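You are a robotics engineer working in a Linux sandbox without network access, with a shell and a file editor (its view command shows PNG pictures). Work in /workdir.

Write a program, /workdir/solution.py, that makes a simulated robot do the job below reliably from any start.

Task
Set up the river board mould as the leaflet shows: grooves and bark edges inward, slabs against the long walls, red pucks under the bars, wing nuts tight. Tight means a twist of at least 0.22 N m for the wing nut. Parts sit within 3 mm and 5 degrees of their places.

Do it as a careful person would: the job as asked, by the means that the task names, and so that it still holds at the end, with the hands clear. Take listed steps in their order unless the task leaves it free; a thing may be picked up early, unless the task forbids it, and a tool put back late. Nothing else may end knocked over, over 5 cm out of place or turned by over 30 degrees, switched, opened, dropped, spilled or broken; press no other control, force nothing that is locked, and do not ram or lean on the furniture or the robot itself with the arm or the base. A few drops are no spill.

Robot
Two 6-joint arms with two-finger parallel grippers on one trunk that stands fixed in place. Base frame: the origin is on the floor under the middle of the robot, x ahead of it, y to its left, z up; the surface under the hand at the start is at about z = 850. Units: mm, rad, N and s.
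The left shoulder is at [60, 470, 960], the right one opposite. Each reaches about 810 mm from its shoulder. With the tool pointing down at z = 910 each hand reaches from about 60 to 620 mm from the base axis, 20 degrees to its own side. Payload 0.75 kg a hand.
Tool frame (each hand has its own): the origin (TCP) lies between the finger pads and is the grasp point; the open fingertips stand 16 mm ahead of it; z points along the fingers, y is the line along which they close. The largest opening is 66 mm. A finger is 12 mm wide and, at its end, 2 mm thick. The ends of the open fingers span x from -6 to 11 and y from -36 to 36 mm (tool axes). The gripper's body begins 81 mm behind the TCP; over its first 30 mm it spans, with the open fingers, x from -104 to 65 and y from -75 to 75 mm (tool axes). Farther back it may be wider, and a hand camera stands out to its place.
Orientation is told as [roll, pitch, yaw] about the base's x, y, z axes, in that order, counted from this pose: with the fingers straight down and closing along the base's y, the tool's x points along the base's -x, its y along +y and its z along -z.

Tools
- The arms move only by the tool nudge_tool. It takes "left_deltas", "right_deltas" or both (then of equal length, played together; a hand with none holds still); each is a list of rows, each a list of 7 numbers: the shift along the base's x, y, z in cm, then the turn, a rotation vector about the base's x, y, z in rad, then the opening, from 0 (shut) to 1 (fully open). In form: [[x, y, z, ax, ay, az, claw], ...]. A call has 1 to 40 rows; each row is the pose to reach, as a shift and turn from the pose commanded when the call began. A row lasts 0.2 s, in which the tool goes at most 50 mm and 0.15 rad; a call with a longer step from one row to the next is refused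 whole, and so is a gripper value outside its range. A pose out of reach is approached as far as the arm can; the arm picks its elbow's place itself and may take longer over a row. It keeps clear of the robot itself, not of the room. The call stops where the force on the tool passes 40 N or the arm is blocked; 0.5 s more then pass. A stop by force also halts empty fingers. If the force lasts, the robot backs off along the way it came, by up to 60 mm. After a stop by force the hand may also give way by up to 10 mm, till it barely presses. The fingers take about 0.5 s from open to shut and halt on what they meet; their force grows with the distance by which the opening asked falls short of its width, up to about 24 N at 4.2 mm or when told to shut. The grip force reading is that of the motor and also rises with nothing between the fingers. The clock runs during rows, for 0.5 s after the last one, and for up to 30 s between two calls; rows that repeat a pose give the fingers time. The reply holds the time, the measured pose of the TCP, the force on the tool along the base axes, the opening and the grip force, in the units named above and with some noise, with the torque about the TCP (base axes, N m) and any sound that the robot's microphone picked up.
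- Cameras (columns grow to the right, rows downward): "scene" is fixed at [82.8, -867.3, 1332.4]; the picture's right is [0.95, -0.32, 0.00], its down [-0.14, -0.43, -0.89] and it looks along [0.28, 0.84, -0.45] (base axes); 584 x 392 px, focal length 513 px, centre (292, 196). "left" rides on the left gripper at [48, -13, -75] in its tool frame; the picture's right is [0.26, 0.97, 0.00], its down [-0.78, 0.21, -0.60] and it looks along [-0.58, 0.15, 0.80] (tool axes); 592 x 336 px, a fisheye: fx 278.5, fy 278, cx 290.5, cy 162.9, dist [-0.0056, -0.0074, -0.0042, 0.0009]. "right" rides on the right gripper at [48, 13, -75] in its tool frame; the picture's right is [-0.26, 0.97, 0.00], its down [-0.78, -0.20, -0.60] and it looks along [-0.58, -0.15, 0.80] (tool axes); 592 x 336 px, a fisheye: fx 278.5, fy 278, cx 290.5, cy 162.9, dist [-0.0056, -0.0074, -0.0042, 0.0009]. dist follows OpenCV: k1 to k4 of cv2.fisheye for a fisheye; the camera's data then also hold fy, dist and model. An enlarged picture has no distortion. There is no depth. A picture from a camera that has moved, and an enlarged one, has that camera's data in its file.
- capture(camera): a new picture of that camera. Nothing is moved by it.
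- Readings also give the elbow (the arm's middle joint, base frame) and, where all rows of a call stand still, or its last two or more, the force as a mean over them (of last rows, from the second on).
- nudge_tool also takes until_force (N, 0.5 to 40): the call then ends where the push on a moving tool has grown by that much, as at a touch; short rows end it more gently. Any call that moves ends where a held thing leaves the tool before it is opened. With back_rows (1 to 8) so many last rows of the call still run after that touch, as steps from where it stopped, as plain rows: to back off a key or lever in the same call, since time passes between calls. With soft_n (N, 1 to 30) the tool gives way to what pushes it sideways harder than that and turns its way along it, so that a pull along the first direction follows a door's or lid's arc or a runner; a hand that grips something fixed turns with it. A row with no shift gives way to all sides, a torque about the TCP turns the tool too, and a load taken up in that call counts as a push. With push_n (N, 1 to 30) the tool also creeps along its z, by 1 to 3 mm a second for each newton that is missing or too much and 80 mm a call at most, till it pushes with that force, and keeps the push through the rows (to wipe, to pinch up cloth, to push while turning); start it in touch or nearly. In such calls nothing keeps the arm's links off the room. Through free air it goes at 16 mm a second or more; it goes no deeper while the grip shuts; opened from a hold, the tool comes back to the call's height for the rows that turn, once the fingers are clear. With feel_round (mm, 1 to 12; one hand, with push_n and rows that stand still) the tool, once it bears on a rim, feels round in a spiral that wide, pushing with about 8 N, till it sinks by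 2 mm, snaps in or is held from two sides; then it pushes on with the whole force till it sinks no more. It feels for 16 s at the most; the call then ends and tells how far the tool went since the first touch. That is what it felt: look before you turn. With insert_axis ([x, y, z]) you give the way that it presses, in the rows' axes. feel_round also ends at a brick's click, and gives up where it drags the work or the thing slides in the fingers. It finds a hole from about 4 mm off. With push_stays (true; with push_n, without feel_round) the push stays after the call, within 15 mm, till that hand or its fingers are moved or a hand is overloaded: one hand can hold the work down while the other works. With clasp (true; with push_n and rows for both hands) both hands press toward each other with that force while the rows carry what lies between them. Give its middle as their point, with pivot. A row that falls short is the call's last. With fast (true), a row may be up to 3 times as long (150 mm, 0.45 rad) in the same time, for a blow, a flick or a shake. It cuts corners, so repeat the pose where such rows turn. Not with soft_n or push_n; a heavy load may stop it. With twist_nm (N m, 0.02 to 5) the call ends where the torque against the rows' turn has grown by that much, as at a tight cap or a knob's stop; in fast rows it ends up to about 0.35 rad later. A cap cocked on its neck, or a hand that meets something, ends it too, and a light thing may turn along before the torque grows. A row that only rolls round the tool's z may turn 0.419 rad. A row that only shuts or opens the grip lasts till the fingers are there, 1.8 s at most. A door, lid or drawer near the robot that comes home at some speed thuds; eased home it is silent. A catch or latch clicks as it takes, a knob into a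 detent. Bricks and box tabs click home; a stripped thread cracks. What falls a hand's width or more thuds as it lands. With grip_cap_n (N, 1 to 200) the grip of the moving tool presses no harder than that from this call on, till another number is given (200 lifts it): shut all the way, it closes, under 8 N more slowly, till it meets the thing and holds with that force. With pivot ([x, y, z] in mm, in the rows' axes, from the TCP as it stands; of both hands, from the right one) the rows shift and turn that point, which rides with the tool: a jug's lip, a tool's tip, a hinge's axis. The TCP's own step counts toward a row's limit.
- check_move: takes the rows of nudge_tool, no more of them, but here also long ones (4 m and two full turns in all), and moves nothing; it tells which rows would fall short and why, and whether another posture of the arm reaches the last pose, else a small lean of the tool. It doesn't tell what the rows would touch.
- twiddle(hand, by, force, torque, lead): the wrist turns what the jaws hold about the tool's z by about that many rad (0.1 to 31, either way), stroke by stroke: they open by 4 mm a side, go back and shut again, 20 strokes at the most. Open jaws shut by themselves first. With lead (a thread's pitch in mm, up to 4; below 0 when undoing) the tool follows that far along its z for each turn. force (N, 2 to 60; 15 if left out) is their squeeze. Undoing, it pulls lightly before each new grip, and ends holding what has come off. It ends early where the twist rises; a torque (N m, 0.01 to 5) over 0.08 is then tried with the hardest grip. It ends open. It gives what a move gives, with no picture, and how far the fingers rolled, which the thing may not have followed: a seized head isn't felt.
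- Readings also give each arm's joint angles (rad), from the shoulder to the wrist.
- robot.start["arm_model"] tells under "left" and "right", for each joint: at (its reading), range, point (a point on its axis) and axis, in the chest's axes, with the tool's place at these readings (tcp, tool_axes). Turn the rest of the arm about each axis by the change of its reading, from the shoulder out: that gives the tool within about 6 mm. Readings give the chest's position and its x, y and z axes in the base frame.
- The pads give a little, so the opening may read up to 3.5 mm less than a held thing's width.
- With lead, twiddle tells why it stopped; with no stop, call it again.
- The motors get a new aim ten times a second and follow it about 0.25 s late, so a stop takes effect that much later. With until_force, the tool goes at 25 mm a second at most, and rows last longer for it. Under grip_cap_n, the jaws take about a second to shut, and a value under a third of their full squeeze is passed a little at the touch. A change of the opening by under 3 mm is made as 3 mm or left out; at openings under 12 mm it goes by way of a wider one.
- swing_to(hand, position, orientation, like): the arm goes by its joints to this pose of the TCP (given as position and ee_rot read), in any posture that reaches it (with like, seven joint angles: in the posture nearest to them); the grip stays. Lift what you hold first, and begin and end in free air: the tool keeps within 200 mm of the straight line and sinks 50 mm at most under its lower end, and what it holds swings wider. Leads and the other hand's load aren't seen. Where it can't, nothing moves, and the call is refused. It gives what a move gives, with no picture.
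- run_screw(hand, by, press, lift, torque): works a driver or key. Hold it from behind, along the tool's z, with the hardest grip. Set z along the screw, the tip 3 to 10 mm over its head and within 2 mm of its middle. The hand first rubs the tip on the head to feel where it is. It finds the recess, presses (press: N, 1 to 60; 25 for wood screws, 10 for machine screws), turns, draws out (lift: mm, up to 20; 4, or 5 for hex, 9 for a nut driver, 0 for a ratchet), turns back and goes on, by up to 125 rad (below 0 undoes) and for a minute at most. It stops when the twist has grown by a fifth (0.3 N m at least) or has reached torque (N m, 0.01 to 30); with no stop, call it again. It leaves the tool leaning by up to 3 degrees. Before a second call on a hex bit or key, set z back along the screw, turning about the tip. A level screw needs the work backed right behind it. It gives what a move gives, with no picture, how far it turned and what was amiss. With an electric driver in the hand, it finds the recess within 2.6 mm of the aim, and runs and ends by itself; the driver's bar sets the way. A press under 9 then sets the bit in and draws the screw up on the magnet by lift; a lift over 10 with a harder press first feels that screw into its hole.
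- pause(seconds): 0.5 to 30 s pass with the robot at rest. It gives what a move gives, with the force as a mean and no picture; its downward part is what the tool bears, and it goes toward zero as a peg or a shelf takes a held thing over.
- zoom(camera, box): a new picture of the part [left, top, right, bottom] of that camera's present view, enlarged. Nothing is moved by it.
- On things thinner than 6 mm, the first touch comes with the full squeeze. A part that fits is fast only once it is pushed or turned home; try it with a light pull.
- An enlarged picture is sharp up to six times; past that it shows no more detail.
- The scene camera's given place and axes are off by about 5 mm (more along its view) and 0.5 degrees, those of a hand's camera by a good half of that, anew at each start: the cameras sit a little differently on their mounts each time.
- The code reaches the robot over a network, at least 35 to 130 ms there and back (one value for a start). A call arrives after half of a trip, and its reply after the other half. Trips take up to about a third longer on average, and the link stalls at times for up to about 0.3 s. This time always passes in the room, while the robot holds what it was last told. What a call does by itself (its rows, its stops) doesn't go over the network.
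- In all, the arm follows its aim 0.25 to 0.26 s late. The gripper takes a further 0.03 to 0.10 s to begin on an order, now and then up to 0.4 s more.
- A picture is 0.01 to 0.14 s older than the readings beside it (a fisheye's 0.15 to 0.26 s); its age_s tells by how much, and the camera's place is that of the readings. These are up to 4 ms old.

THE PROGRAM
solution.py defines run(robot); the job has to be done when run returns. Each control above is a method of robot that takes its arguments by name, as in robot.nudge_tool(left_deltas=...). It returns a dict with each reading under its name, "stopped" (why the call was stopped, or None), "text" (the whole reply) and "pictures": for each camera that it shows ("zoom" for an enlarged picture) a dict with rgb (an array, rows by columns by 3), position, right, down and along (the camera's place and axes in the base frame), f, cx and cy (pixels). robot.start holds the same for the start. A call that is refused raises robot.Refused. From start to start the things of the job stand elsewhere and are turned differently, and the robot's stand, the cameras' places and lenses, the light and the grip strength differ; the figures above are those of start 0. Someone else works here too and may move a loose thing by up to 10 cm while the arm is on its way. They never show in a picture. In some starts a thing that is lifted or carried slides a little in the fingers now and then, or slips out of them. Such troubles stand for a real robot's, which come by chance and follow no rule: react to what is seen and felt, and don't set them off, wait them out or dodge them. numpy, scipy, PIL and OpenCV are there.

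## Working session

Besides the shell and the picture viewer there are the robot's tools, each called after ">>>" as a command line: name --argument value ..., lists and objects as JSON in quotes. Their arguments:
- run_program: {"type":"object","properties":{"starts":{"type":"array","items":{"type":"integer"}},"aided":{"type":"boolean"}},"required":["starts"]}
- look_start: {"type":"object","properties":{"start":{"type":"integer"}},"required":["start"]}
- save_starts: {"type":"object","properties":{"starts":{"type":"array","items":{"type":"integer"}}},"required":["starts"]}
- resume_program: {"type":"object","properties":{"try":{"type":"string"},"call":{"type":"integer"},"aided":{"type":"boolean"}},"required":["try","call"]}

Start 0 reads:
clock: 0.0
left_position: [280.4, 75.4, 1077.3]
left_ee_rot: [0.01, 0.005, 0.0]
left_force: [-0.7, -0.6, 0.8]
left_moment: [0.0, 0.01, 0.02]
left_width: 66.1
left_finger_force: 0.0
left_joint angles: [1.061, 0.354, 0.0, 1.028, 0.0, 1.772, 1.061]
left_elbow: [138.2, 330.1, 1220.9]
right_position: [306.1, -179.0, 1123.9]
right_ee_rot: [-0.007, 0.005, 0.0]
right_force: [-0.1, 0.3, 0.1]
right_moment: [-0.02, -0.02, -0.02]
right_width: 66.1
right_finger_force: 0.0
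right_joint angles: [0.869, 0.108, 0.0, 1.22, 0.0, 1.824, 0.867]
right_elbow: [119.2, -399.9, 1252.2]
chest position: [-0.1, 0.2, 960.0]
chest axes: [[1.0, 0.0, 0.0], [0.0, 1.0, 0.0], [0.0, 0.0, 1.0]]
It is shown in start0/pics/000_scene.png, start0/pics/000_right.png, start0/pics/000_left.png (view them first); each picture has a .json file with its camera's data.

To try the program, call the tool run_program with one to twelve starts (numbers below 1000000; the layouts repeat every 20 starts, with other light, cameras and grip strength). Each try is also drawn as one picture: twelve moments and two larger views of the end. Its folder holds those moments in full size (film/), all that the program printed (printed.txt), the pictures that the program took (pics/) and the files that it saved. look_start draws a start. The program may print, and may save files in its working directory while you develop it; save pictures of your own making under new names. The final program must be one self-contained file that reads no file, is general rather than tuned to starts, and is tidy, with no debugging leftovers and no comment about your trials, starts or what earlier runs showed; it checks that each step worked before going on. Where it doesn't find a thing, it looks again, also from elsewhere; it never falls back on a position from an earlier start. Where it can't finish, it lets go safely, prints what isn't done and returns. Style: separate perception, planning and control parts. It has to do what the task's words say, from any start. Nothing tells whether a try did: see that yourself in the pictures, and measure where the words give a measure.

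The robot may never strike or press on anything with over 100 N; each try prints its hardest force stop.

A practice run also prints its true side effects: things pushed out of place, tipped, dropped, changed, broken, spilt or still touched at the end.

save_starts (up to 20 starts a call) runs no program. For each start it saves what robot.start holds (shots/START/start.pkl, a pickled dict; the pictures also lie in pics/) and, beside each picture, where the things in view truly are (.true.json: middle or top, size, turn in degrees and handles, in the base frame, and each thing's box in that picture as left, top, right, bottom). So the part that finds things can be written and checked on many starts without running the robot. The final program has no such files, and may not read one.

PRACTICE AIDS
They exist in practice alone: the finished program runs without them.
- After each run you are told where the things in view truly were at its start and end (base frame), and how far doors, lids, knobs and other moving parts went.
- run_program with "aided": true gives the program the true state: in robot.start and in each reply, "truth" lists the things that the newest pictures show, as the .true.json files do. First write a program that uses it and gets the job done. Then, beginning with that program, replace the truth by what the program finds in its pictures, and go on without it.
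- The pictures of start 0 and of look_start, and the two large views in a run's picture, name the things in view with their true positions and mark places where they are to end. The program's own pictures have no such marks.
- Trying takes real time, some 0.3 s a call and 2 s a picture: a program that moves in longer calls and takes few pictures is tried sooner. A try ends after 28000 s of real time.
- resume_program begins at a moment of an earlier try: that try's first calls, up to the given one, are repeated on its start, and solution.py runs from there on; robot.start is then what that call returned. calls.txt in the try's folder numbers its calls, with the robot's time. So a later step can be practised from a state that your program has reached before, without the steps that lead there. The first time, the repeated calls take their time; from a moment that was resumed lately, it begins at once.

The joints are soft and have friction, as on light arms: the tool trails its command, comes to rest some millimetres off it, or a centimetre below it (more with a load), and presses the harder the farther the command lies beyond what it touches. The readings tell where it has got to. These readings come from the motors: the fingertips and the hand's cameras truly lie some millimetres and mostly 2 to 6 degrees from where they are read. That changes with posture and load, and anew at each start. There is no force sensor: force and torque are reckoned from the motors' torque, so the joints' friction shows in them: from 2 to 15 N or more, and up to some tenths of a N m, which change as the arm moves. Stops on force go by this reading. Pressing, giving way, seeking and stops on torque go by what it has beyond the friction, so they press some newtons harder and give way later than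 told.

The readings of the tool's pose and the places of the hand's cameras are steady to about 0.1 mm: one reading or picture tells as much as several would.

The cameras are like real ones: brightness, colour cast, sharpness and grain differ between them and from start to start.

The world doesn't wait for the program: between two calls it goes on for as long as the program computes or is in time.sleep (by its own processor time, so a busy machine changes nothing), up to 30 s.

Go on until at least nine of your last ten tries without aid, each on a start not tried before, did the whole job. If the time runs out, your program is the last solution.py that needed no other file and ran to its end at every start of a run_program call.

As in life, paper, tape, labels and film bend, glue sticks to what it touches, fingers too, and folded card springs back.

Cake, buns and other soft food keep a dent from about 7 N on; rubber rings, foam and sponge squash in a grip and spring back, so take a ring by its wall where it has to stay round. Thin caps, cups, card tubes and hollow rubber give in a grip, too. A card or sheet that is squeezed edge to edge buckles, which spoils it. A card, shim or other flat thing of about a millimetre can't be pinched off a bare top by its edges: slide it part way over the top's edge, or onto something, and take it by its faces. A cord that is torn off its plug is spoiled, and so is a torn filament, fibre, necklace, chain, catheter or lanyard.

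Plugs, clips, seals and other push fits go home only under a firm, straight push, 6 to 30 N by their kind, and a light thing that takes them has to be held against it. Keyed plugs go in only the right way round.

```bash
cd /workdir; ls -laR . | head -50; for f in start0/pics/*.json; do echo $f; cat $f; echo; done; nproc; python3 --version
```

```text
.:
total 16
drwxr-xr-x  4 agent agent 4096 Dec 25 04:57 .
drwxr-xr-x 22 root  root  4096 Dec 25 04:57 ..
drwxr-xr-x  2 agent agent 4096 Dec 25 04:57 pics
drwxr-xr-x  3 agent agent 4096 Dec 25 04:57 start0

./pics:
total 8
drwxr-xr-x 2 agent agent 4096 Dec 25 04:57 .
drwxr-xr-x 4 agent agent 4096 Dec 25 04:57 ..

./start0:
total 12
drwxr-xr-x 3 agent agent 4096 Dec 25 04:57 .
drwxr-xr-x 4 agent agent 4096 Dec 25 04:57 ..
drwxr-xr-x 2 agent agent 4096 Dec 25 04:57 pics

./start0/pics:
total 928
drwxr-xr-x 2 agent agent   4096 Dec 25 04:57 .
drwxr-xr-x 3 agent agent   4096 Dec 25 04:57 ..
-rw-r--r-- 1 agent agent    273 Jan  1  1970 000_left.json
-rw-r--r-- 1 agent agent 282085 Jan  1  1970 000_left.png
-rw-r--r-- 1 agent agent    274 Jan  1  1970 000_right.json
-rw-r--r-- 1 agent agent 261106 Jan  1  1970 000_right.png
-rw-r--r-- 1 agent agent    196 Jan  1  1970 000_scene.json
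-rw-r--r-- 1 agent agent 381696 Jan  1  1970 000_scene.png
start0/pics/000_left.json
{"position": [232.8, 61.9, 1152.2], "right": [-0.2567, 0.9665, 0.0112], "down": [0.7794, 0.2001, 0.5938], "along": [0.5716, 0.1611, -0.8046], "f": 278.5, "cx": 290.5, "cy": 162.9, "fy": 278.0, "dist": [-0.0056, -0.0074, -0.0042, 0.0009], "model": "fisheye", "age_s": 0.232}
start0/pics/000_right.json
{"position": [258.4, -166.8, 1199.0], "right": [0.2545, 0.967, -0.0104], "down": [0.7804, -0.199, 0.5929], "along": [0.5712, -0.159, -0.8053], "f": 278.5, "cx": 290.5, "cy": 162.9, "fy": 278.0, "dist": [-0.0056, -0.0074, -0.0042, 0.0009], "model": "fisheye", "age_s": 0.177}
start0/pics/000_scene.json
{"position": [82.8, -867.3, 1332.4], "right": [0.9476, -0.3193, 0.0], "down": [-0.1449, -0.4301, -0.8911], "along": [0.2845, 0.8444, -0.4538], "f": 513.4, "cx": 292.0, "cy": 196.0, "age_s": 0.051}
2
Python 3.13.15
```

View /workdir/start0/pics/000_scene.png

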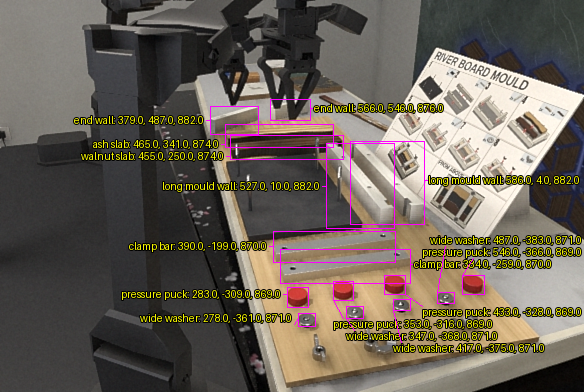

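View /workdir/start0/pics/000_right.png

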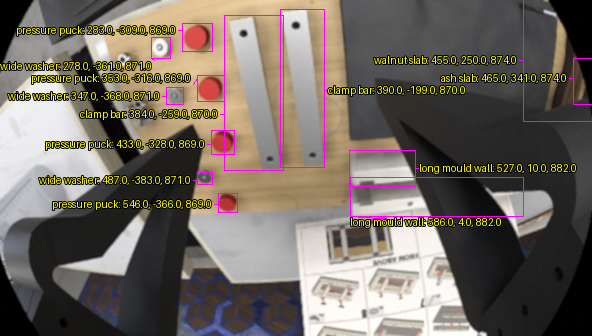

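View /workdir/start0/pics/000_left.png

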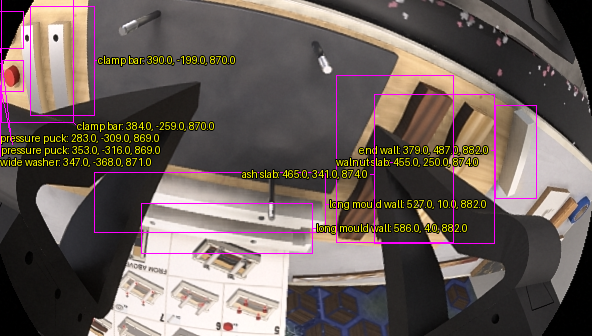

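>>> save_starts --starts '[0,1,2,3,4,5,6,7,8,9,10,11,12,13,14,15,16,17,18,19]'

```text
shots/0: start.pkl, pics/000_scene.true.json, pics/000_right.true.json, pics/000_left.true.json
shots/1: start.pkl, pics/000_scene.true.json, pics/000_right.true.json, pics/000_left.true.json
shots/2: start.pkl, pics/000_scene.true.json, pics/000_right.true.json, pics/000_left.true.json
shots/3: start.pkl, pics/000_scene.true.json, pics/000_right.true.json, pics/000_left.true.json
shots/4: start.pkl, pics/000_scene.true.json, pics/000_right.true.json, pics/000_left.true.json
shots/5: start.pkl, pics/000_scene.true.json, pics/000_right.true.json, pics/000_left.true.json
shots/6: start.pkl, pics/000_scene.true.json, pics/000_right.true.json, pics/000_left.true.json
shots/7: start.pkl, pics/000_scene.true.json, pics/000_right.true.json, pics/000_left.true.json
shots/8: start.pkl, pics/000_scene.true.json, pics/000_right.true.json, pics/000_left.true.json
shots/9: start.pkl, pics/000_scene.true.json, pics/000_right.true.json, pics/000_left.true.json
shots/10: start.pkl, pics/000_scene.true.json, pics/000_right.true.json, pics/000_left.true.json
shots/11: start.pkl, pics/000_scene.true.json, pics/000_right.true.json, pics/000_left.true.json
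shots/12: start.pkl, pics/000_scene.true.json, pics/000_right.true.json, pics/000_left.true.json
shots/13: start.pkl, pics/000_scene.true.json, pics/000_right.true.json, pics/000_left.true.json
shots/14: start.pkl, pics/000_scene.true.json, pics/000_right.true.json, pics/000_left.true.json
shots/15: start.pkl, pics/000_scene.true.json, pics/000_right.true.json, pics/000_left.true.json
shots/16: start.pkl, pics/000_scene.true.json, pics/000_right.true.json, pics/000_left.true.json
shots/17: start.pkl, pics/000_scene.true.json, pics/000_right.true.json, pics/000_left.true.json
shots/18: start.pkl, pics/000_scene.true.json, pics/000_right.true.json, pics/000_left.true.json
shots/19: start.pkl, pics/000_scene.true.json, pics/000_right.true.json, pics/000_left.true.json
```

```bash
cd /workdir; cat > solution.py <<'E'
import numpy as np
def run(robot):
    print(robot.start.keys())
    for k,v in robot.start.items():
        if k!='pictures': print(k, v)
    r=robot.zoom(camera='scene', box=[380,40,584,250])
    print(r['text'])
    for b in ([400,40,500,130],[480,50,584,140],[380,110,480,200],[460,120,570,240],[270,270,400,380],[380,260,500,370],[200,90,350,180],[320,130,440,240],[230,140,380,260]):
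        r=robot.zoom(camera='scene', box=b)
    print({k:(v if k!='rgb' else v.shape) for k,v in r['pictures']['zoom'].items()})
    r=robot.zoom(camera='right', box=[280,200,480,336])
    print({k:(v if k!='rgb' else v.shape) for k,v in r['pictures']['zoom'].items()})
    r=robot.zoom(camera='left', box=[90,220,300,336])
    print([m for m in dir(robot) if not m.startswith('_')])
E
```

```text
(no output)
```

>>> run_program --starts '[0]' --aided true

```text
start 0: the program ran to its end; ended at 2 s after 12 calls; force stops 0; side effects: none; picture: runs/002_start0/film.png
truly, at the start (base frame, mm): long mould wall middle [527.0, 10.0, 882.0], turned -96.0 degrees; end wall middle [379.0, 487.0, 882.0], turned -62.0 degrees; clamp bar middle [390.0, -199.0, 870.0], turned -96.0 degrees; long mould wall middle [586.0, 4.0, 882.0], turned 84.0 degrees; end wall middle [566.0, 546.0, 876.0], turned -59.0 degrees; clamp bar middle [384.0, -259.0, 870.0], turned -96.0 degrees; walnut slab middle [455.0, 250.0, 874.0], turned 174.0 degrees; ash slab middle [465.0, 341.0, 874.0], turned 174.0 degrees; pressure puck middle [283.0, -309.0, 869.0], turned -96.0 degrees; wide washer middle [278.0, -361.0, 871.0], turned -96.0 degrees; pressure puck middle [353.0, -316.0, 869.0], turned -96.0 degrees; wide washer middle [347.0, -368.0, 871.0], turned -96.0 degrees; pressure puck middle [433.0, -328.0, 869.0], turned 84.0 degrees; wide washer middle [417.0, -375.0, 871.0], turned -96.0 degrees; pressure puck middle [546.0, -366.0, 869.0], turned -24.0 degrees; wide washer middle [487.0, -383.0, 871.0], turned -96.0 degrees
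truly, at the end (base frame, mm): long mould wall middle [527.0, 10.0, 882.0], turned -96.0 degrees; end wall middle [379.0, 487.0, 882.0], turned -62.0 degrees; clamp bar middle [390.0, -199.0, 870.0], turned -96.0 degrees; long mould wall middle [586.0, 4.0, 882.0], turned 84.0 degrees; end wall middle [566.0, 546.0, 876.0], turned -59.0 degrees; clamp bar middle [384.0, -259.0, 870.0], turned -96.0 degrees; walnut slab middle [455.0, 250.0, 874.0], turned 174.0 degrees; ash slab middle [465.0, 341.0, 874.0], turned 174.0 degrees; pressure puck middle [283.0, -309.0, 869.0], turned -96.0 degrees; wide washer middle [278.0, -361.0, 871.0], turned -96.0 degrees; pressure puck middle [353.0, -316.0, 869.0], turned -96.0 degrees; wide washer middle [347.0, -368.0, 871.0], turned -96.0 degrees; pressure puck middle [433.0, -328.0, 869.0], turned 84.0 degrees; wide washer middle [417.0, -375.0, 871.0], turned -96.0 degrees; pressure puck middle [546.0, -366.0, 869.0], turned -24.0 degrees; wide washer middle [487.0, -383.0, 871.0], turned -96.0 degrees
name': 'wide washer', 'centre': [417.0, -375.0, 871.0], 'size': [24.0, 23.0, 2.0], 'yaw': -96.0, 'tilt': 0, 'foot_top_z': [870.0, 872.0]}, {'name': 'pressure puck', 'centre': [546.0, -366.0, 869.0], 'size': [30.0, 30.0, 15.0], 'yaw': -24.0, 'tilt': 0, 'foot_top_z': [862.0, 877.0]}, {'name': 'wide washer', 'centre': [487.0, -383.0, 871.0], 'size': [24.0, 23.0, 2.0], 'yaw': -96.0, 'tilt': 0, 'foot_top_z': [870.0, 872.0]}]
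arm_model {'left': {'at': [1.06186, 0.3536, 0.0, 1.02887, -0.00017, 1.77168, 1.06116], 'range': [[-3.05433, 3.05433], [-1.81514, 1.22173], [0.0, 0.0], [0.03491, 3.10669], [-3.05433, 3.05433], [-1.8326, 2.19911], [-3.05433, 3.05433]], 'point': [[60.0, 470.0, -48.0], [60.0, 470.0, 0.0], [60.0, 470.0, 0.0], [137.9, 330.5, 260.8], [233.6, 158.9, 298.3], [281.5, 73.1, 317.0], [280.8, 74.3, 212.2]], 'axis': [[0.0, 0.0, -1.0], [0.8732, 0.4873, 0.0], [0.0, 0.0, 0.0], [0.8732, 0.4873, 0.0], [-0.4787, 0.8578, -0.1872], [0.8732, 0.4873, 0.0001], [0.006, -0.011, 0.9999]], 'slides': [False, False, False, False, False, False, False], 'tcp': [280.3, 75.3, 117.2], 'tool_axes': [[-1.0, -0.0002, 0.0052], [-0.0002, 0.9999, 0.011], [-0.0052, 0.011, -0.9999]]}, 'right': {'at': [0.869, 0.10891, 0.0, 1.21929, 0.0, 1.82352, 0.8676], 'range': [[-3.05433, 3.05433], [-1.81514, 1.22173], [0.0, 0.0], [0.03491, 3.10669], [-3.05433, 3.05433], [-1.8326, 2.19911], [-3.05433, 3.05433]], 'point': [[60.0, -470.0, -48.1], [60.0, -470.0, 0.0], [60.0, -470.0, 0.0], [119.3, -399.9, 291.8], [244.6, -251.6, 339.8], [307.3, -177.5, 363.8], [306.6, -178.3, 259.1]], 'axis': [[0.0, 0.0, 1.0], [-0.7637, 0.6456, 0.0], [0.0, 0.0, 0.0], [-0.7637, 0.6456, 0.0], [0.6267, 0.7413, 0.2403], [-0.7637, 0.6456, 0.0001], [-0.0066, -0.0077, -0.9999]], 'slides': [False, False, False, False, False, False, False], 'tcp': [306.0, -179.0, 164.1], 'tool_axes': [[-1.0, -0.0006, 0.0058], [-0.0006, 1.0, -0.0077], [-0.0058, -0.0077, -1.0]]}}
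1.87 times; it has an f, cx and cy of its own
{'position': array([  82.8, -867.3, 1332.4]), 'right': array([ 0.9476, -0.3193,  0.    ]), 'down': array([-0.1449, -0.4301, -0.8911]), 'along': array([ 0.2845,  0.8444, -0.4538]), 'f': 1677.0, 'cx': 249.5, 'cy': 182.9, 'age_s': 0.106, 'rgb': (392, 584, 3)}
{'position': array([ 258.4, -166.8, 1199. ]), 'right': array([ 0.2544,  0.967 , -0.0104]), 'down': array([ 0.7803, -0.1989,  0.593 ]), 'along': array([ 0.5713, -0.1589, -0.8052]), 'f': 568.3, 'cx': 24.6, 'cy': -2.0, 'age_s': 0.195, 'rgb': (592, 592, 3)}
['Refused', 'start']
```

```bash
cd /workdir; ls -R runs/002_start0; head -c 5000 runs/002_start0/printed.txt; cat runs/002_start0/calls.txt; cat shots/0/pics/000_scene.true.json
```

```text
runs/002_start0:
calls.txt
film
film.png
pics
printed.txt
solution.py

runs/002_start0/film:
00_0s.png
01_0s.png
02_0s.png
03_0s.png
04_0s.png
05_0s.png
06_2s.png
07_2s.png
08_2s.png
09_2s.png
10_2s.png
11_2s.png

runs/002_start0/pics:
000_left.json
000_left.png
000_right.json
000_right.png
000_scene.json
000_scene.png
001_zoom.json
001_zoom.png
002_zoom.json
002_zoom.png
003_zoom.json
003_zoom.png
004_zoom.json
004_zoom.png
005_zoom.json
005_zoom.png
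006_zoom.json
006_zoom.png
007_zoom.json
007_zoom.png
008_zoom.json
008_zoom.png
009_zoom.json
009_zoom.png
010_zoom.json
010_zoom.png
011_zoom.json
011_zoom.png
012_zoom.json
012_zoom.png
dict_keys(['stopped', 'text', 'clock', 'left_position', 'left_ee_rot', 'left_force', 'left_moment', 'left_width', 'left_finger_force', 'left_joint angles', 'left_elbow', 'right_position', 'right_ee_rot', 'right_force', 'right_moment', 'right_width', 'right_finger_force', 'right_joint angles', 'right_elbow', 'chest position', 'chest axes', 'truth', 'pictures', 'arm_model'])
stopped None
text clock: 0.0
left_position: [280.4, 75.4, 1077.3]
left_ee_rot: [0.01, 0.005, 0.0]
left_force: [-0.7, -0.6, 0.8]
left_moment: [0.0, 0.01, 0.02]
left_width: 66.1
left_finger_force: 0.0
left_joint angles: [1.061, 0.354, 0.0, 1.028, 0.0, 1.772, 1.061]
left_elbow: [138.2, 330.1, 1220.9]
right_position: [306.1, -179.0, 1123.9]
right_ee_rot: [-0.007, 0.005, 0.0]
right_force: [-0.1, 0.3, 0.1]
right_moment: [-0.02, -0.02, -0.02]
right_width: 66.1
right_finger_force: 0.0
right_joint angles: [0.869, 0.108, 0.0, 1.22, 0.0, 1.824, 0.867]
right_elbow: [119.2, -399.9, 1252.2]
chest position: [-0.1, 0.2, 960.0]
chest axes: [[1.0, 0.0, 0.0], [0.0, 1.0, 0.0], [0.0, 0.0, 1.0]]
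clock 0.0
left_position [280.4, 75.4, 1077.3]
left_ee_rot [0.01, 0.005, 0.0]
left_force [-0.7, -0.6, 0.8]
left_moment [0.0, 0.01, 0.02]
left_width 66.1
left_finger_force 0.0
left_joint angles [1.061, 0.354, 0.0, 1.028, 0.0, 1.772, 1.061]
left_elbow [138.2, 330.1, 1220.9]
right_position [306.1, -179.0, 1123.9]
right_ee_rot [-0.007, 0.005, 0.0]
right_force [-0.1, 0.3, 0.1]
right_moment [-0.02, -0.02, -0.02]
right_width 66.1
right_finger_force 0.0
right_joint angles [0.869, 0.108, 0.0, 1.22, 0.0, 1.824, 0.867]
right_elbow [119.2, -399.9, 1252.2]
chest position [-0.1, 0.2, 960.0]
chest axes [[1.0, 0.0, 0.0], [0.0, 1.0, 0.0], [0.0, 0.0, 1.0]]
truth [{'name': 'long mould wall', 'centre': [527.0, 10.0, 882.0], 'size': [340.0, 25.0, 40.0], 'yaw': -96.0, 'tilt': 0, 'foot_top_z': [862.0, 902.0]}, {'name': 'end wall', 'centre': [379.0, 487.0, 882.0], 'size': [20.0, 162.0, 40.0], 'yaw': -62.0, 'tilt': 0, 'foot_top_z': [862.0, 902.0]}, {'name': 'clamp bar', 'centre': [390.0, -199.0, 870.0], 'size': [28.0, 210.0, 16.0], 'yaw': -96.0, 'tilt': 0, 'foot_top_z': [862.0, 878.0]}, {'name': 'long mould wall', 'centre': [586.0, 4.0, 882.0], 'size': [340.0, 25.0, 40.0], 'yaw': 84.0, 'tilt': 0, 'foot_top_z': [862.0, 902.0]}, {'name': 'end wall', 'centre': [566.0, 546.0, 876.0], 'size': [20.0, 162.0, 40.0], 'yaw': -59.0, 'tilt': 7, 'foot_top_z': [850.0, 903.0]}, {'name': 'clamp bar', 'centre': [384.0, -259.0, 870.0], 'size': [28.0, 210.0, 16.0], 'yaw': -96.0, 'tilt': 0, 'foot_top_z': [862.0, 878.0]}, {'name': 'walnut slab', 'centre': [455.0, 250.0, 874.0], 'size': [278.0, 55.0, 25.0], 'yaw': 174.0, 'tilt': 0, 'foot_top_z': [862.0, 887.0]}, {'name': 'ash slab', 'centre': [465.0, 341.0, 874.0], 'size': [278.0, 57.0, 25.0], 'yaw': 174.0, 'tilt': 0, 'foot_top_z': [862.0, 887.0]}, {'name': 'pressure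 puck', 'centre': [283.0, -309.0, 869.0], 'size': [30.0, 30.0, 15.0], 'yaw': -96.0, 'tilt': 0, 'foot_top_z': [862.0, 877.0]}, {'name': 'wide washer', 'centre': [278.0, -361.0, 871.0], 'size': [24.0, 23.0, 2.0], 'yaw': -96.0, 'tilt': 0, 'foot_top_z': [870.0, 872.0]}, {'name': 'pressure puck', 'centre': [353.0, -316.0, 869.0], 'size': [30.0, 30.0, 15.0], 'yaw': -96.0, 'tilt': 0, 'foot_top_z': [862.0, 877.0]}, {'name': 'wide washer', 'centre': [347.0, -368.0, 871.0], 'size': [24.0, 23.0, 2.0], 'yaw': -96.0, 'tilt': 0, 'foot_top_z': [870.0, 872.0]}, {'name': 'pressure puck', 'centre': [433.0, -328.0, 869.0], 'size': [30.0, 30.0, 15.0], 'yaw': 84.0, 'tilt': 0, 'foot_top_z': [862.0, 877.0]}, {'name': 'wide washer', 'centre': [417.0, -375.0, 871.0], 'size': [24.0, 23.0, 2.0], 'yaw': -96.0, 'tilt': 0, 'foot_top_z': [870.0, 872.0]}, {'name': 'pressure puck', 'centre': [546.0, -366.0, 869.0], 'size': [30.0, 30.0, 15.0], 'yaw': -24.0, 'tilt': 0, 'foot_top_z': [862.0, 877.0]}, {'name': 'wide washer', 'centre': [487.0, -383.0, 871.0], 'size': [24.0, 23.0, 2.0], 'yaw': -96.0, 'tilt': 0, 'foot_top_z': [870.0, 872.0]}]
arm_model {'left': {'at': [1.06186, 0.3536, 0.0, 1.02887, -0.00017, 1.77168, 1.06116], 'range': [[-3.05433, 3.05433], [-1.81514, 1.22173], [0.0, 0.0], [0.03491, 3.10669], [-3.05433, 3.05433], [-1.8326, 2.19911], [-3.05433, 3.05433]], 'point': [[60.0, 470.0, -48.0], [60.0, 470.0, 0.0], [60.0, 470.0, 0.0], [137.9, 330.5, 260.8], [233.6, 158.9, 298.3], [281.5, 73.1, 317.0], [280.8, 74.3, 212.2]], 'axis': [[0.0, 0.0, -1.0], [0.8732, 0.4873, 0.0], [0.0, 0.0, 0.0], [0.8732, 0.4873, 0.0], [-0.4787, 0.8578, -0.1872], [0.8732, 0.4873, 0.0001], [0.006, -0.011, 0.9999]], 'slides': [False, False, False, False, False, False, False], 'tcp': [280.3, 75.3, 117.2], 'tool_axes': [[-1.0, -0.0002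, 0.0052], [-0.0002, 0.9999, 0.011], [-0.0052, 0.011, -0.9999]]}, 'right': {'at': [0.869, 0.10891, 0.0, 1.21929, 0.0, 1.82352, 0.8676], 'range': [[-3.05433, 3.05433], [-1.81514, 1.22173], [0.0, 0.0], [0.03491, 3.10669], [-3.05433, 3.05433], [-1.8326, 2.19911], [-3.05433, 3.05433]], 'point': [[60.0, -470.0, -48.1], [60.0, -470.0, 0.0]1 0.1 s zoom
2 0.2 s zoom
3 0.4 s zoom
4 0.6 s zoom
5 0.7 s zoom
6 0.8 s zoom
7 0.9 s zoom
8 1.0 s zoom
9 1.1 s zoom
10 1.2 s zoom
11 1.4 s zoom
12 1.5 s zoom
{"time_s": 0.0, "things": [{"name": "long mould wall", "centre": [527.0, 10.0, 882.0], "size": [340.0, 25.0, 40.0], "yaw": -96.0, "tilt": 0, "foot_top_z": [862.0, 902.0], "box": [326, 143, 394, 228]}, {"name": "end wall", "centre": [379.0, 487.0, 882.0], "size": [20.0, 162.0, 40.0], "yaw": -62.0, "tilt": 0, "foot_top_z": [862.0, 902.0], "box": [210, 106, 258, 134]}, {"name": "clamp bar", "centre": [390.0, -199.0, 870.0], "size": [28.0, 210.0, 16.0], "yaw": -96.0, "tilt": 0, "foot_top_z": [862.0, 878.0], "box": [273, 231, 395, 262]}, {"name": "long mould wall", "centre": [586.0, 4.0, 882.0], "size": [340.0, 25.0, 40.0], "yaw": 84.0, "tilt": 0, "foot_top_z": [862.0, 902.0], "box": [350, 141, 424, 224]}, {"name": "end wall", "centre": [566.0, 546.0, 876.0], "size": [20.0, 162.0, 40.0], "yaw": -59.0, "tilt": 7, "foot_top_z": [850.0, 903.0], "box": [270, 99, 310, 120]}, {"name": "clamp bar", "centre": [384.0, -259.0, 870.0], "size": [28.0, 210.0, 16.0], "yaw": -96.0, "tilt": 0, "foot_top_z": [862.0, 878.0], "box": [280, 249, 410, 283]}, {"name": "walnut slab", "centre": [455.0, 250.0, 874.0], "size": [278.0, 55.0, 25.0], "yaw": 174.0, "tilt": 0, "foot_top_z": [862.0, 887.0], "box": [230, 135, 343, 159]}, {"name": "ash slab", "centre": [465.0, 341.0, 874.0], "size": [278.0, 57.0, 25.0], "yaw":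 174.0, "tilt": 0, "foot_top_z": [862.0, 887.0], "box": [225, 124, 333, 147]}, {"name": "pressure puck", "centre": [283.0, -309.0, 869.0], "size": [30.0, 30.0, 15.0], "yaw": -96.0, "tilt": 0, "foot_top_z": [862.0, 877.0], "box": [287, 287, 308, 307]}, {"name": "wide washer", "centre": [278.0, -361.0, 871.0], "size": [24.0, 23.0, 2.0], "yaw": -96.0, "tilt": 0, "foot_top_z": [870.0, 872.0], "box": [298, 313, 315, 326]}, {"name": "pressure puck", "centre": [353.0, -316.0, 869.0], "size": [30.0, 30.0, 15.0], "yaw": -96.0, "tilt": 0, "foot_top_z": [862.0, 877.0], "box": [333, 281, 353, 300]}, {"name": "wide washer", "centre": [347.0, -368.0, 871.0], "size": [24.0, 23.0, 2.0], "yaw": -96.0, "tilt": 0, "foot_top_z": [870.0, 872.0], "box": [346, 306, 363, 318]}, {"name": "pressure puck", "centre": [433.0, -328.0, 869.0], "size": [30.0, 30.0, 15.0], "yaw": 84.0, "tilt": 0, "foot_top_z": [862.0, 877.0], "box": [384, 275, 405, 294]}, {"name": "wide washer", "centre": [417.0, -375.0, 871.0], "size": [24.0, 23.0, 2.0], "yaw": -96.0, "tilt": 0, "foot_top_z": [870.0, 872.0], "box": [393, 299, 410, 310]}, {"name": "pressure puck", "centre": [546.0, -366.0, 869.0], "size": [30.0, 30.0, 15.0], "yaw": -24.0, "tilt": 0, "foot_top_z": [862.0, 877.0], "box": [462, 275, 484, 294]}, {"name": "wide washer", "centre": [487.0, -383.0, 871.0], "size": [24.0, 23.0, 2.0], "yaw": -96.0, "tilt": 0, "foot_top_z": [870.0, 872.0], "box": [437, 292, 454, 303]}]}
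```

View /workdir/runs/002_start0/film.png

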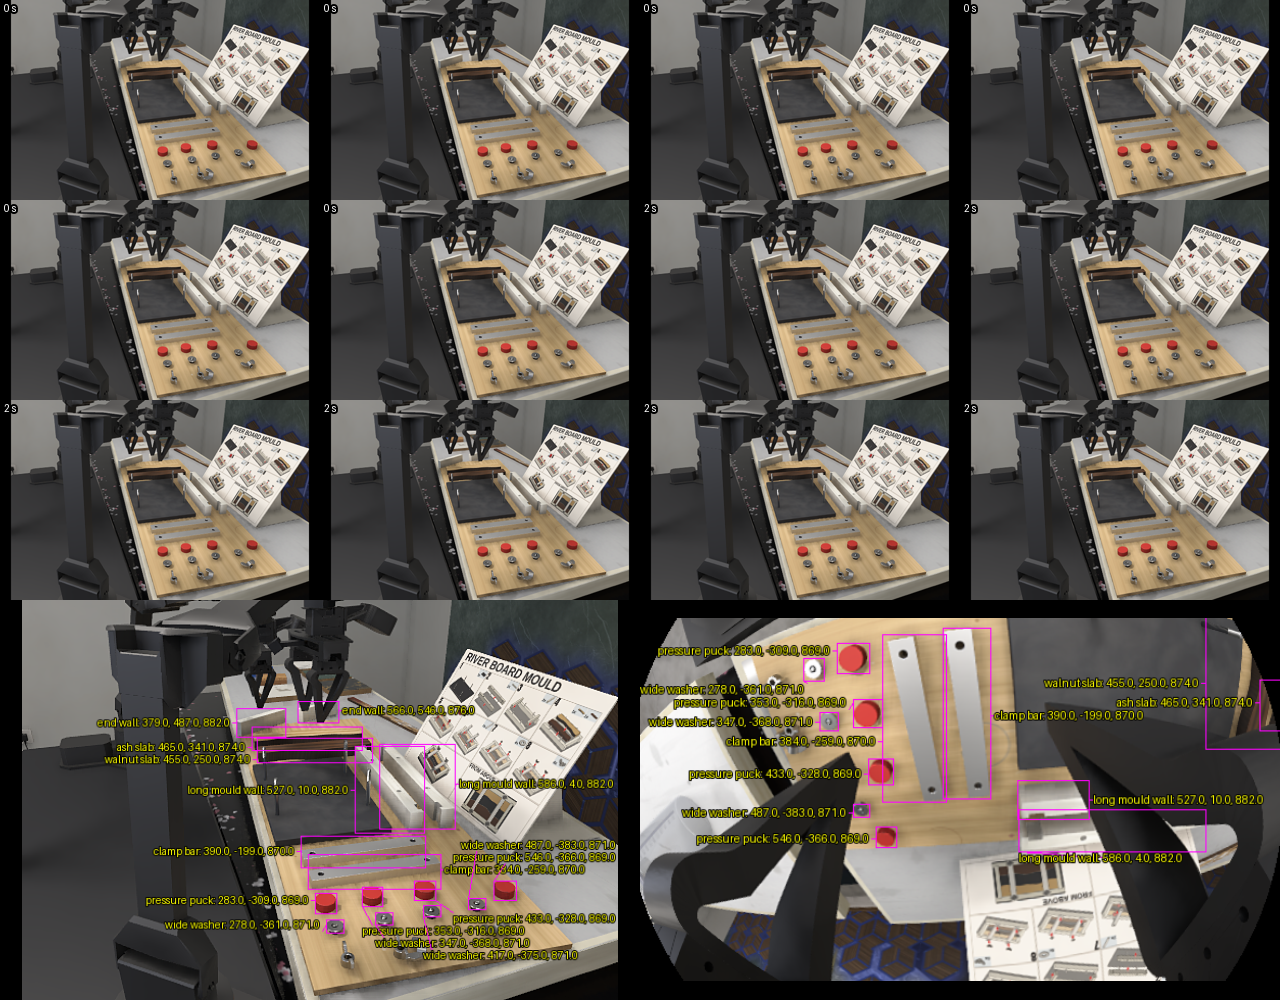

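```bash
cd /workdir; mkdir -p tmp; cat > mont.py <<'E'
import sys, cv2, numpy as np
def mont(files, out, cols=2, scale=1.0):
    ims=[cv2.imread(f) if isinstance(f,str) else f for f in files]
    ims=[cv2.resize(i,None,fx=scale,fy=scale,interpolation=cv2.INTER_CUBIC if scale>1 else cv2.INTER_AREA) for i in ims]
    h=max(i.shape[0] for i in ims); w=max(i.shape[1] for i in ims)
    rows=(len(ims)+cols-1)//cols
    M=np.zeros((rows*h,cols*w,3),np.uint8)
    for k,i in enumerate(ims):
        r,c=divmod(k,cols); M[r*h:r*h+i.shape[0],c*w:c*w+i.shape[1]]=i
    cv2.imwrite(out,M)
if __name__=='__main__':
    mont(sys.argv[4:],sys.argv[1],int(sys.argv[2]),float(sys.argv[3]))
E
P=runs/002_start0/pics; python3 mont.py tmp/a.png 2 1.5 $P/002_zoom.png $P/003_zoom.png $P/004_zoom.png $P/005_zoom.png; python3 mont.py tmp/b.png 3 1 $P/006_zoom.png $P/007_zoom.png $P/008_zoom.png $P/009_zoom.png $P/010_zoom.png $P/011_zoom.png
```

```text
(no output)
```

View /workdir/tmp/a.png

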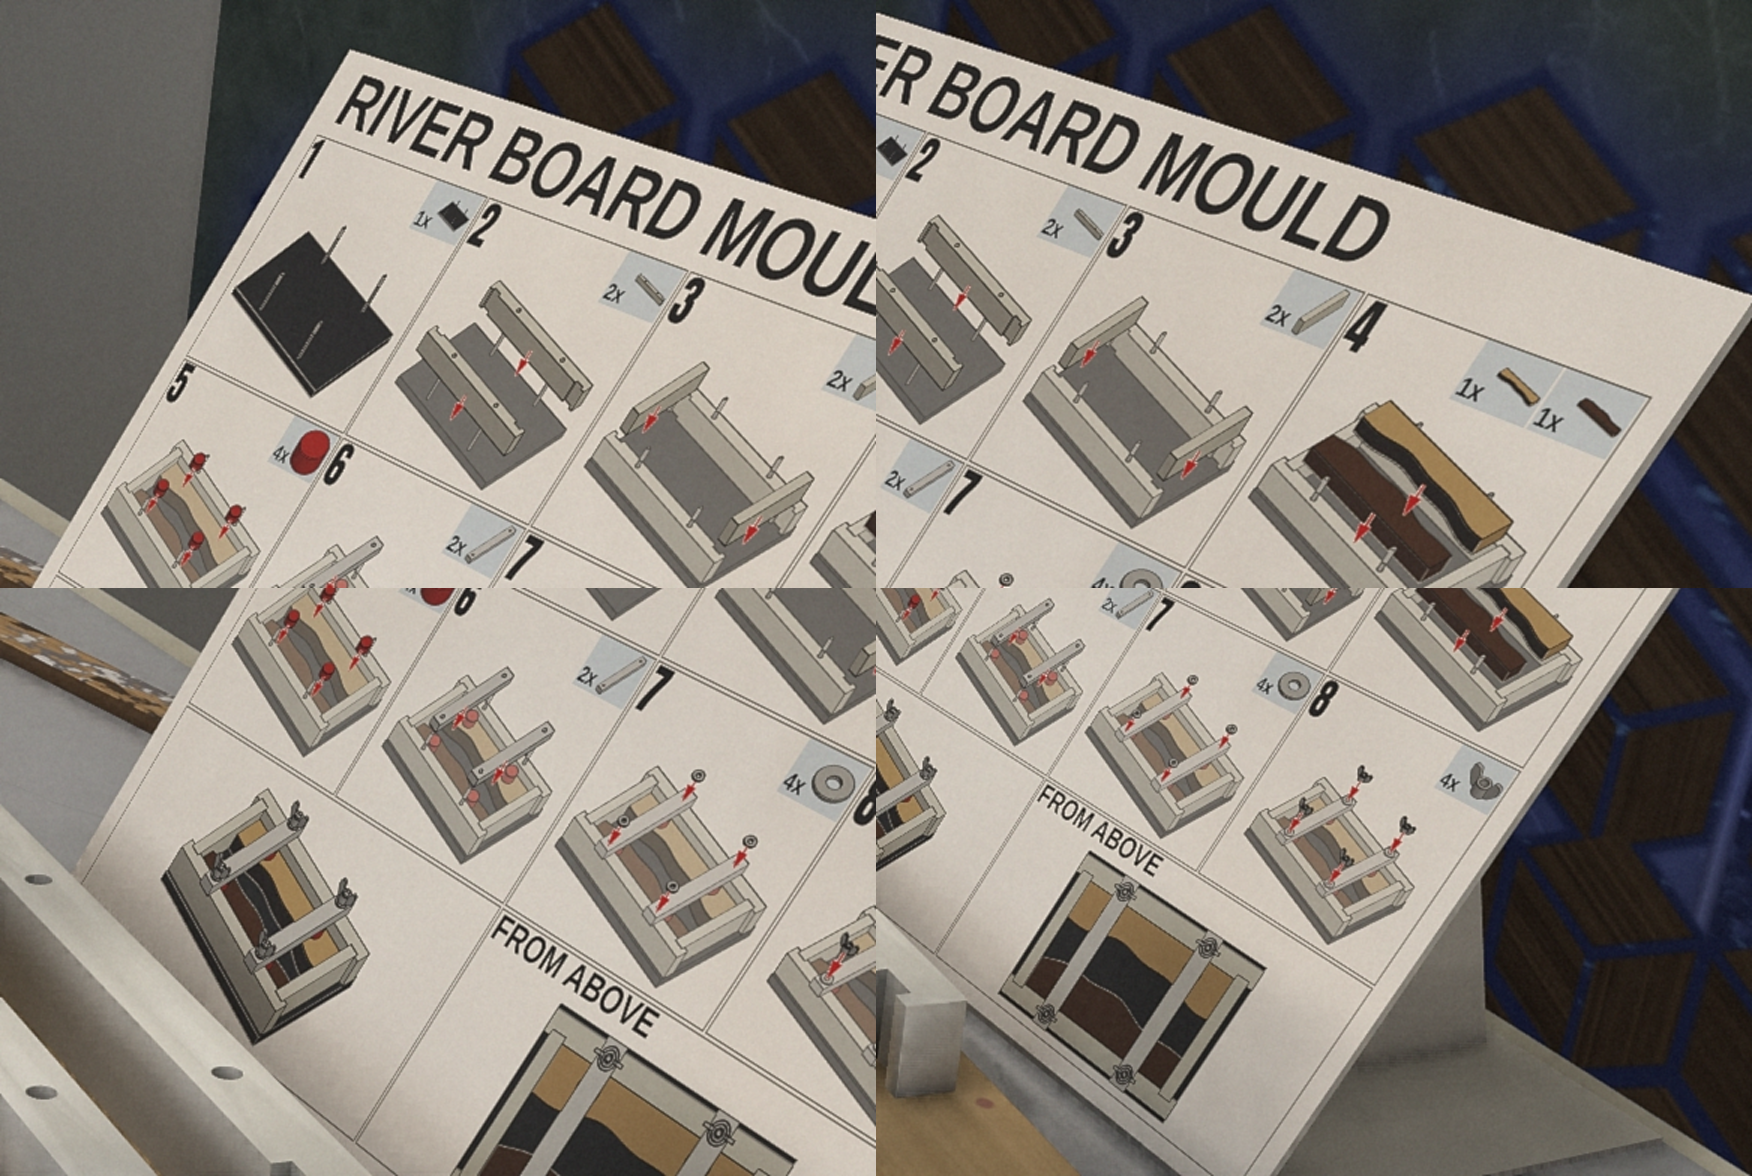

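View /workdir/tmp/b.png

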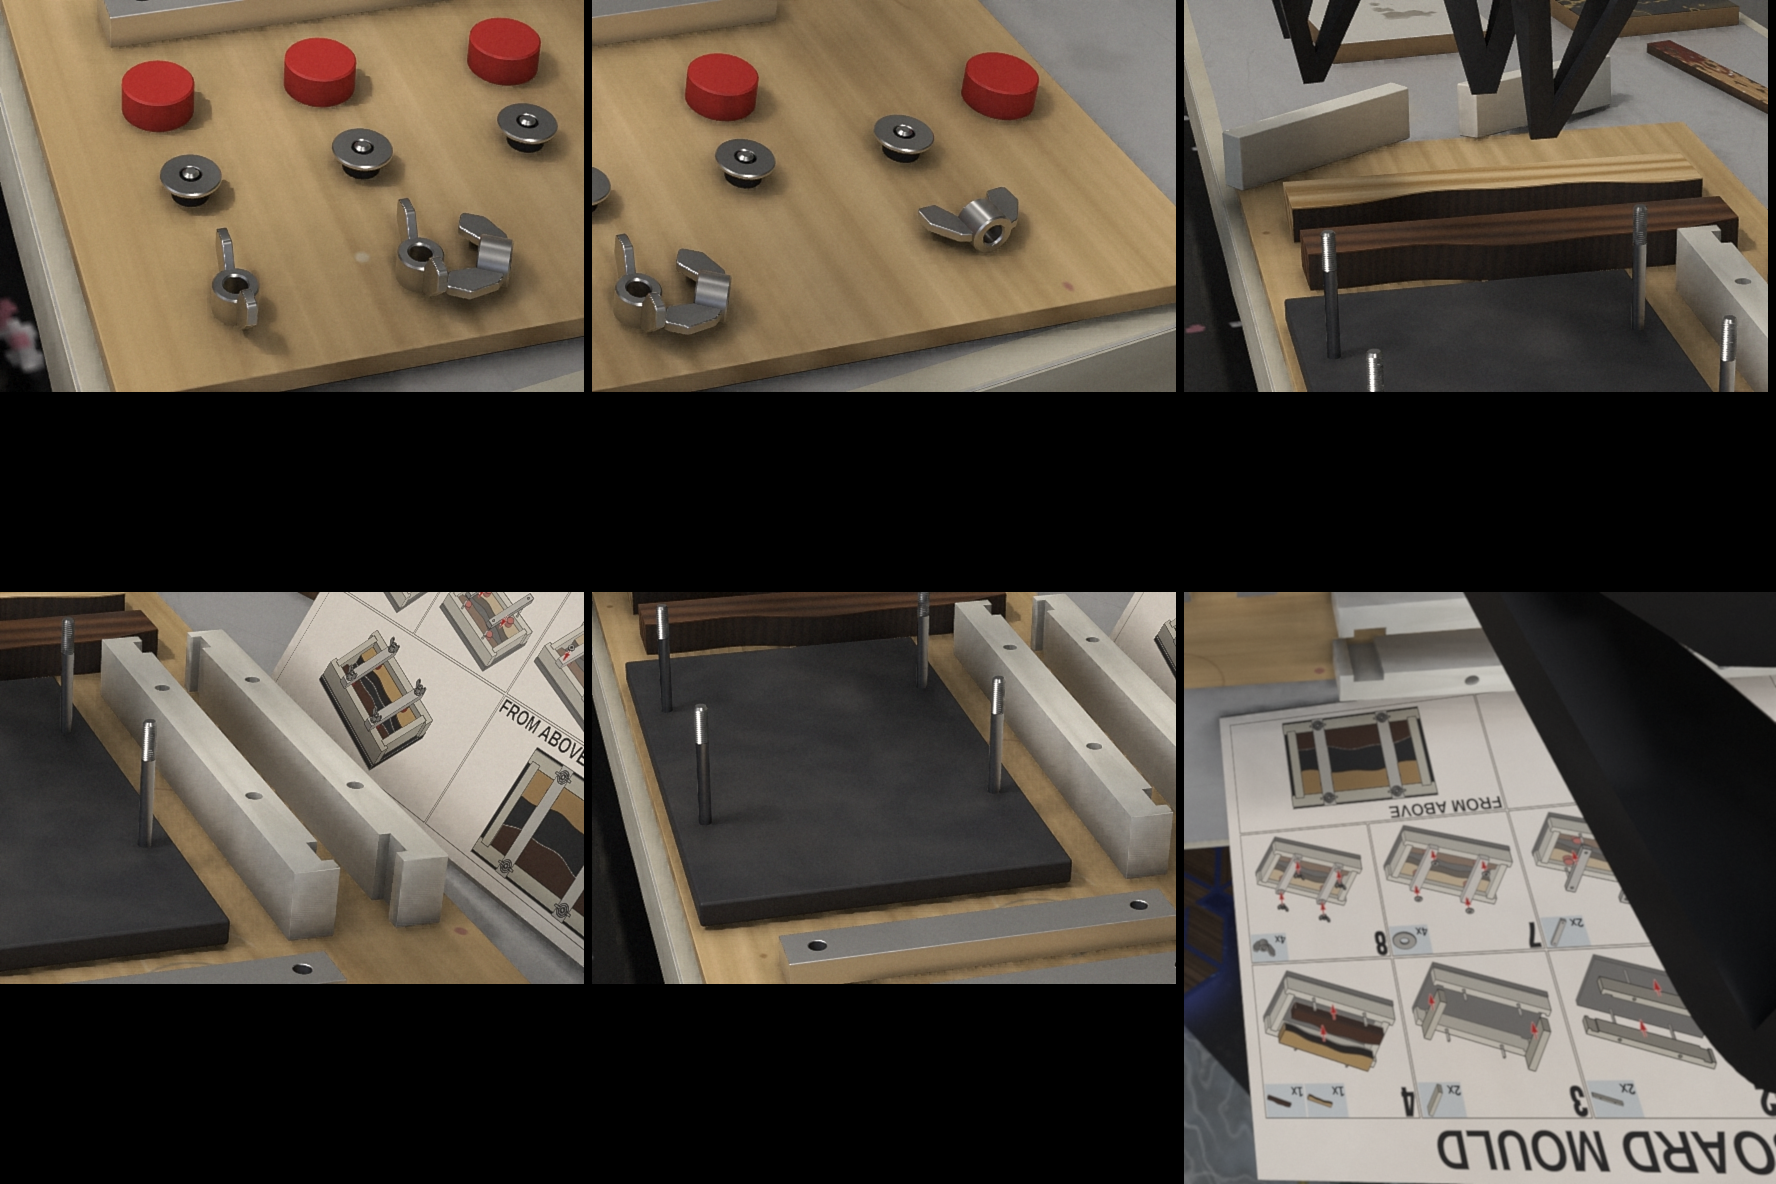

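```bash
cd /workdir; python3 - <<'E'
import pickle, cv2, numpy as np
from mont import mont
for g in range(2):
    ims=[]
    for s in range(g*10,g*10+10):
        d=pickle.load(open(f'shots/{s}/start.pkl','rb'))
        im=d['pictures']['scene']['rgb'][:,:,::-1].copy()
        cv2.putText(im,str(s),(5,25),0,1,(0,255,255),2)
        ims.append(im)
    mont(ims,f'tmp/s{g}.png',3,1.0)
for s in range(20):
    d=pickle.load(open(f'shots/{s}/start.pkl','rb'))
    p=d['pictures']['scene']
    print(s,p['position'],p['along'],p['f'],d['left_position'],d['right_position'],d['chest position'],d['pictures']['left']['f'],d['pictures']['left']['rgb'].shape, p['rgb'].shape)
E
```

```text
0 [  82.8 -867.3 1332.4] [ 0.2845  0.8444 -0.4538] 513.4 [280.4, 75.4, 1077.3] [306.1, -179.0, 1123.9] [-0.1, 0.2, 960.0] 278.5 (336, 592, 3) (392, 584, 3)
1 [-1.9000e+00 -8.2460e+02  1.9144e+03] [ 0.3297  0.6442 -0.6901] 512.1 [273.4, 98.5, 1078.1] [316.6, -158.8, 1077.9] [-0.1, 0.1, 960.0] 278.5 (336, 592, 3) (392, 584, 3)
2 [ 112.   248.1 1945. ] [ 0.2902 -0.2507 -0.9235] 439.8 [290.3, 13.8, 1076.6] [292.7, -299.0, 1182.0] [-0.0, 0.1, 960.0] 278.5 (336, 592, 3) (392, 584, 3)
3 [ 115.7  293.1 2023.3] [ 0.2364 -0.1963 -0.9516] 434.5 [285.1, 53.2, 1077.1] [324.0, -265.3, 1130.8] [0.1, -0.1, 960.0] 278.5 (336, 592, 3) (392, 584, 3)
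4 [  26.1 -259.7 2335.2] [ 0.246   0.195  -0.9494] 444.9 [279.8, 77.1, 1077.6] [287.7, -206.9, 1111.8] [-0.1, 0.2, 959.9] 278.5 (336, 592, 3) (392, 584, 3)
5 [ 216.4   32.6 2012.7] [ 0.1364  0.062  -0.9887] 352.0 [282.0, 68.2, 1077.1] [266.6, -113.7, 1078.0] [-0.1, 0.0, 959.9] 278.5 (336, 592, 3) (392, 584, 3)
6 [-136.1 -902.2 1835. ] [ 0.4011  0.6606 -0.6347] 535.3 [266.7, 114.6, 1121.3] [314.9, -162.1, 1111.1] [0.1, 0.1, 959.9] 278.5 (336, 592, 3) (392, 584, 3)
7 [-143.6 -814.8 2009.6] [ 0.4221  0.5357 -0.7313] 502.9 [289.8, 15.0, 1075.9] [347.7, -232.3, 1078.7] [-0.1, 0.1, 959.8] 278.5 (336, 592, 3) (392, 584, 3)
8 [ -34.4 -920.9 1840.8] [ 0.3606  0.6786 -0.6399] 526.1 [274.4, 95.7, 1077.4] [313.0, -165.9, 1079.0] [0.0, -0.0, 960.2] 278.5 (336, 592, 3) (392, 584, 3)
9 [ 153.9  192.8 1995.5] [ 0.1992 -0.1505 -0.9683] 443.4 [280.1, 77.2, 1077.7] [339.0, -245.3, 1078.7] [-0.1, -0.2, 960.1] 278.5 (336, 592, 3) (392, 584, 3)
10 [ 197.1 -653.  1760.7] [ 0.2376  0.5992 -0.7645] 340.2 [274.1, 94.6, 1077.9] [279.2, -218.7, 1159.3] [0.1, -0.2, 960.1] 278.5 (336, 592, 3) (392, 584, 3)
11 [ -35.1 -672.5 2135.2] [ 0.3423  0.476  -0.8101] 475.9 [284.6, 57.8, 1076.9] [389.1, -285.5, 1078.9] [-0.0, -0.0, 959.9] 278.5 (336, 592, 3) (392, 584, 3)
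12 [ -499.2 -1236.2  1924. ] [ 0.5263  0.6641 -0.531 ] 538.5 [287.2, 41.1, 1076.4] [284.6, -210.9, 1136.5] [0.0, -0.0, 959.9] 278.5 (336, 592, 3) (392, 584, 3)
13 [  34.8 -542.9 1816.6] [ 0.3534  0.4892 -0.7974] 357.8 [285.8, 50.3, 1077.0] [284.9, -211.0, 1131.7] [0.0, -0.1, 959.9] 278.5 (336, 592, 3) (392, 584, 3)
14 [-209.3  783.8 2015.9] [ 0.3987 -0.5175 -0.7571] 538.5 [286.3, 47.8, 1076.4] [283.7, -212.2, 1131.7] [-0.0, 0.2, 960.0] 278.5 (336, 592, 3) (392, 584, 3)
15 [  47.  -764.8 2081.1] [ 0.2519  0.5734 -0.7796] 458.4 [280.5, 74.3, 1077.4] [267.9, -111.7, 1077.9] [-0.1, -0.1, 960.0] 278.5 (336, 592, 3) (392, 584, 3)
16 [  -79.2 -1230.   1256.7] [ 0.3546  0.9041 -0.2385] 538.5 [286.9, 44.1, 1077.4] [304.6, -180.5, 1120.4] [-0.0, -0.1, 960.1] 278.5 (336, 592, 3) (392, 584, 3)
17 [  42.4   -2.2 2044.8] [ 0.2337  0.0389 -0.9715] 487.1 [396.3, 470.0, 1110.0] [328.8, -258.2, 1114.9] [-0.1, 0.2, 960.0] 278.5 (336, 592, 3) (392, 584, 3)
18 [ -27.1   33.2 2027.7] [ 0.3007  0.0555 -0.9521] 484.8 [276.5, 89.5, 1077.6] [413.6, -337.3, 1078.8] [-0.0, -0.1, 960.0] 278.5 (336, 592, 3) (392, 584, 3)
19 [  78.5 -860.9 2056.8] [ 0.2722  0.5704 -0.775 ] 464.5 [289.3, 27.7, 1076.7] [271.5, -228.1, 1159.4] [0.1, 0.0, 960.0] 278.5 (336, 592, 3) (392, 584, 3)
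```

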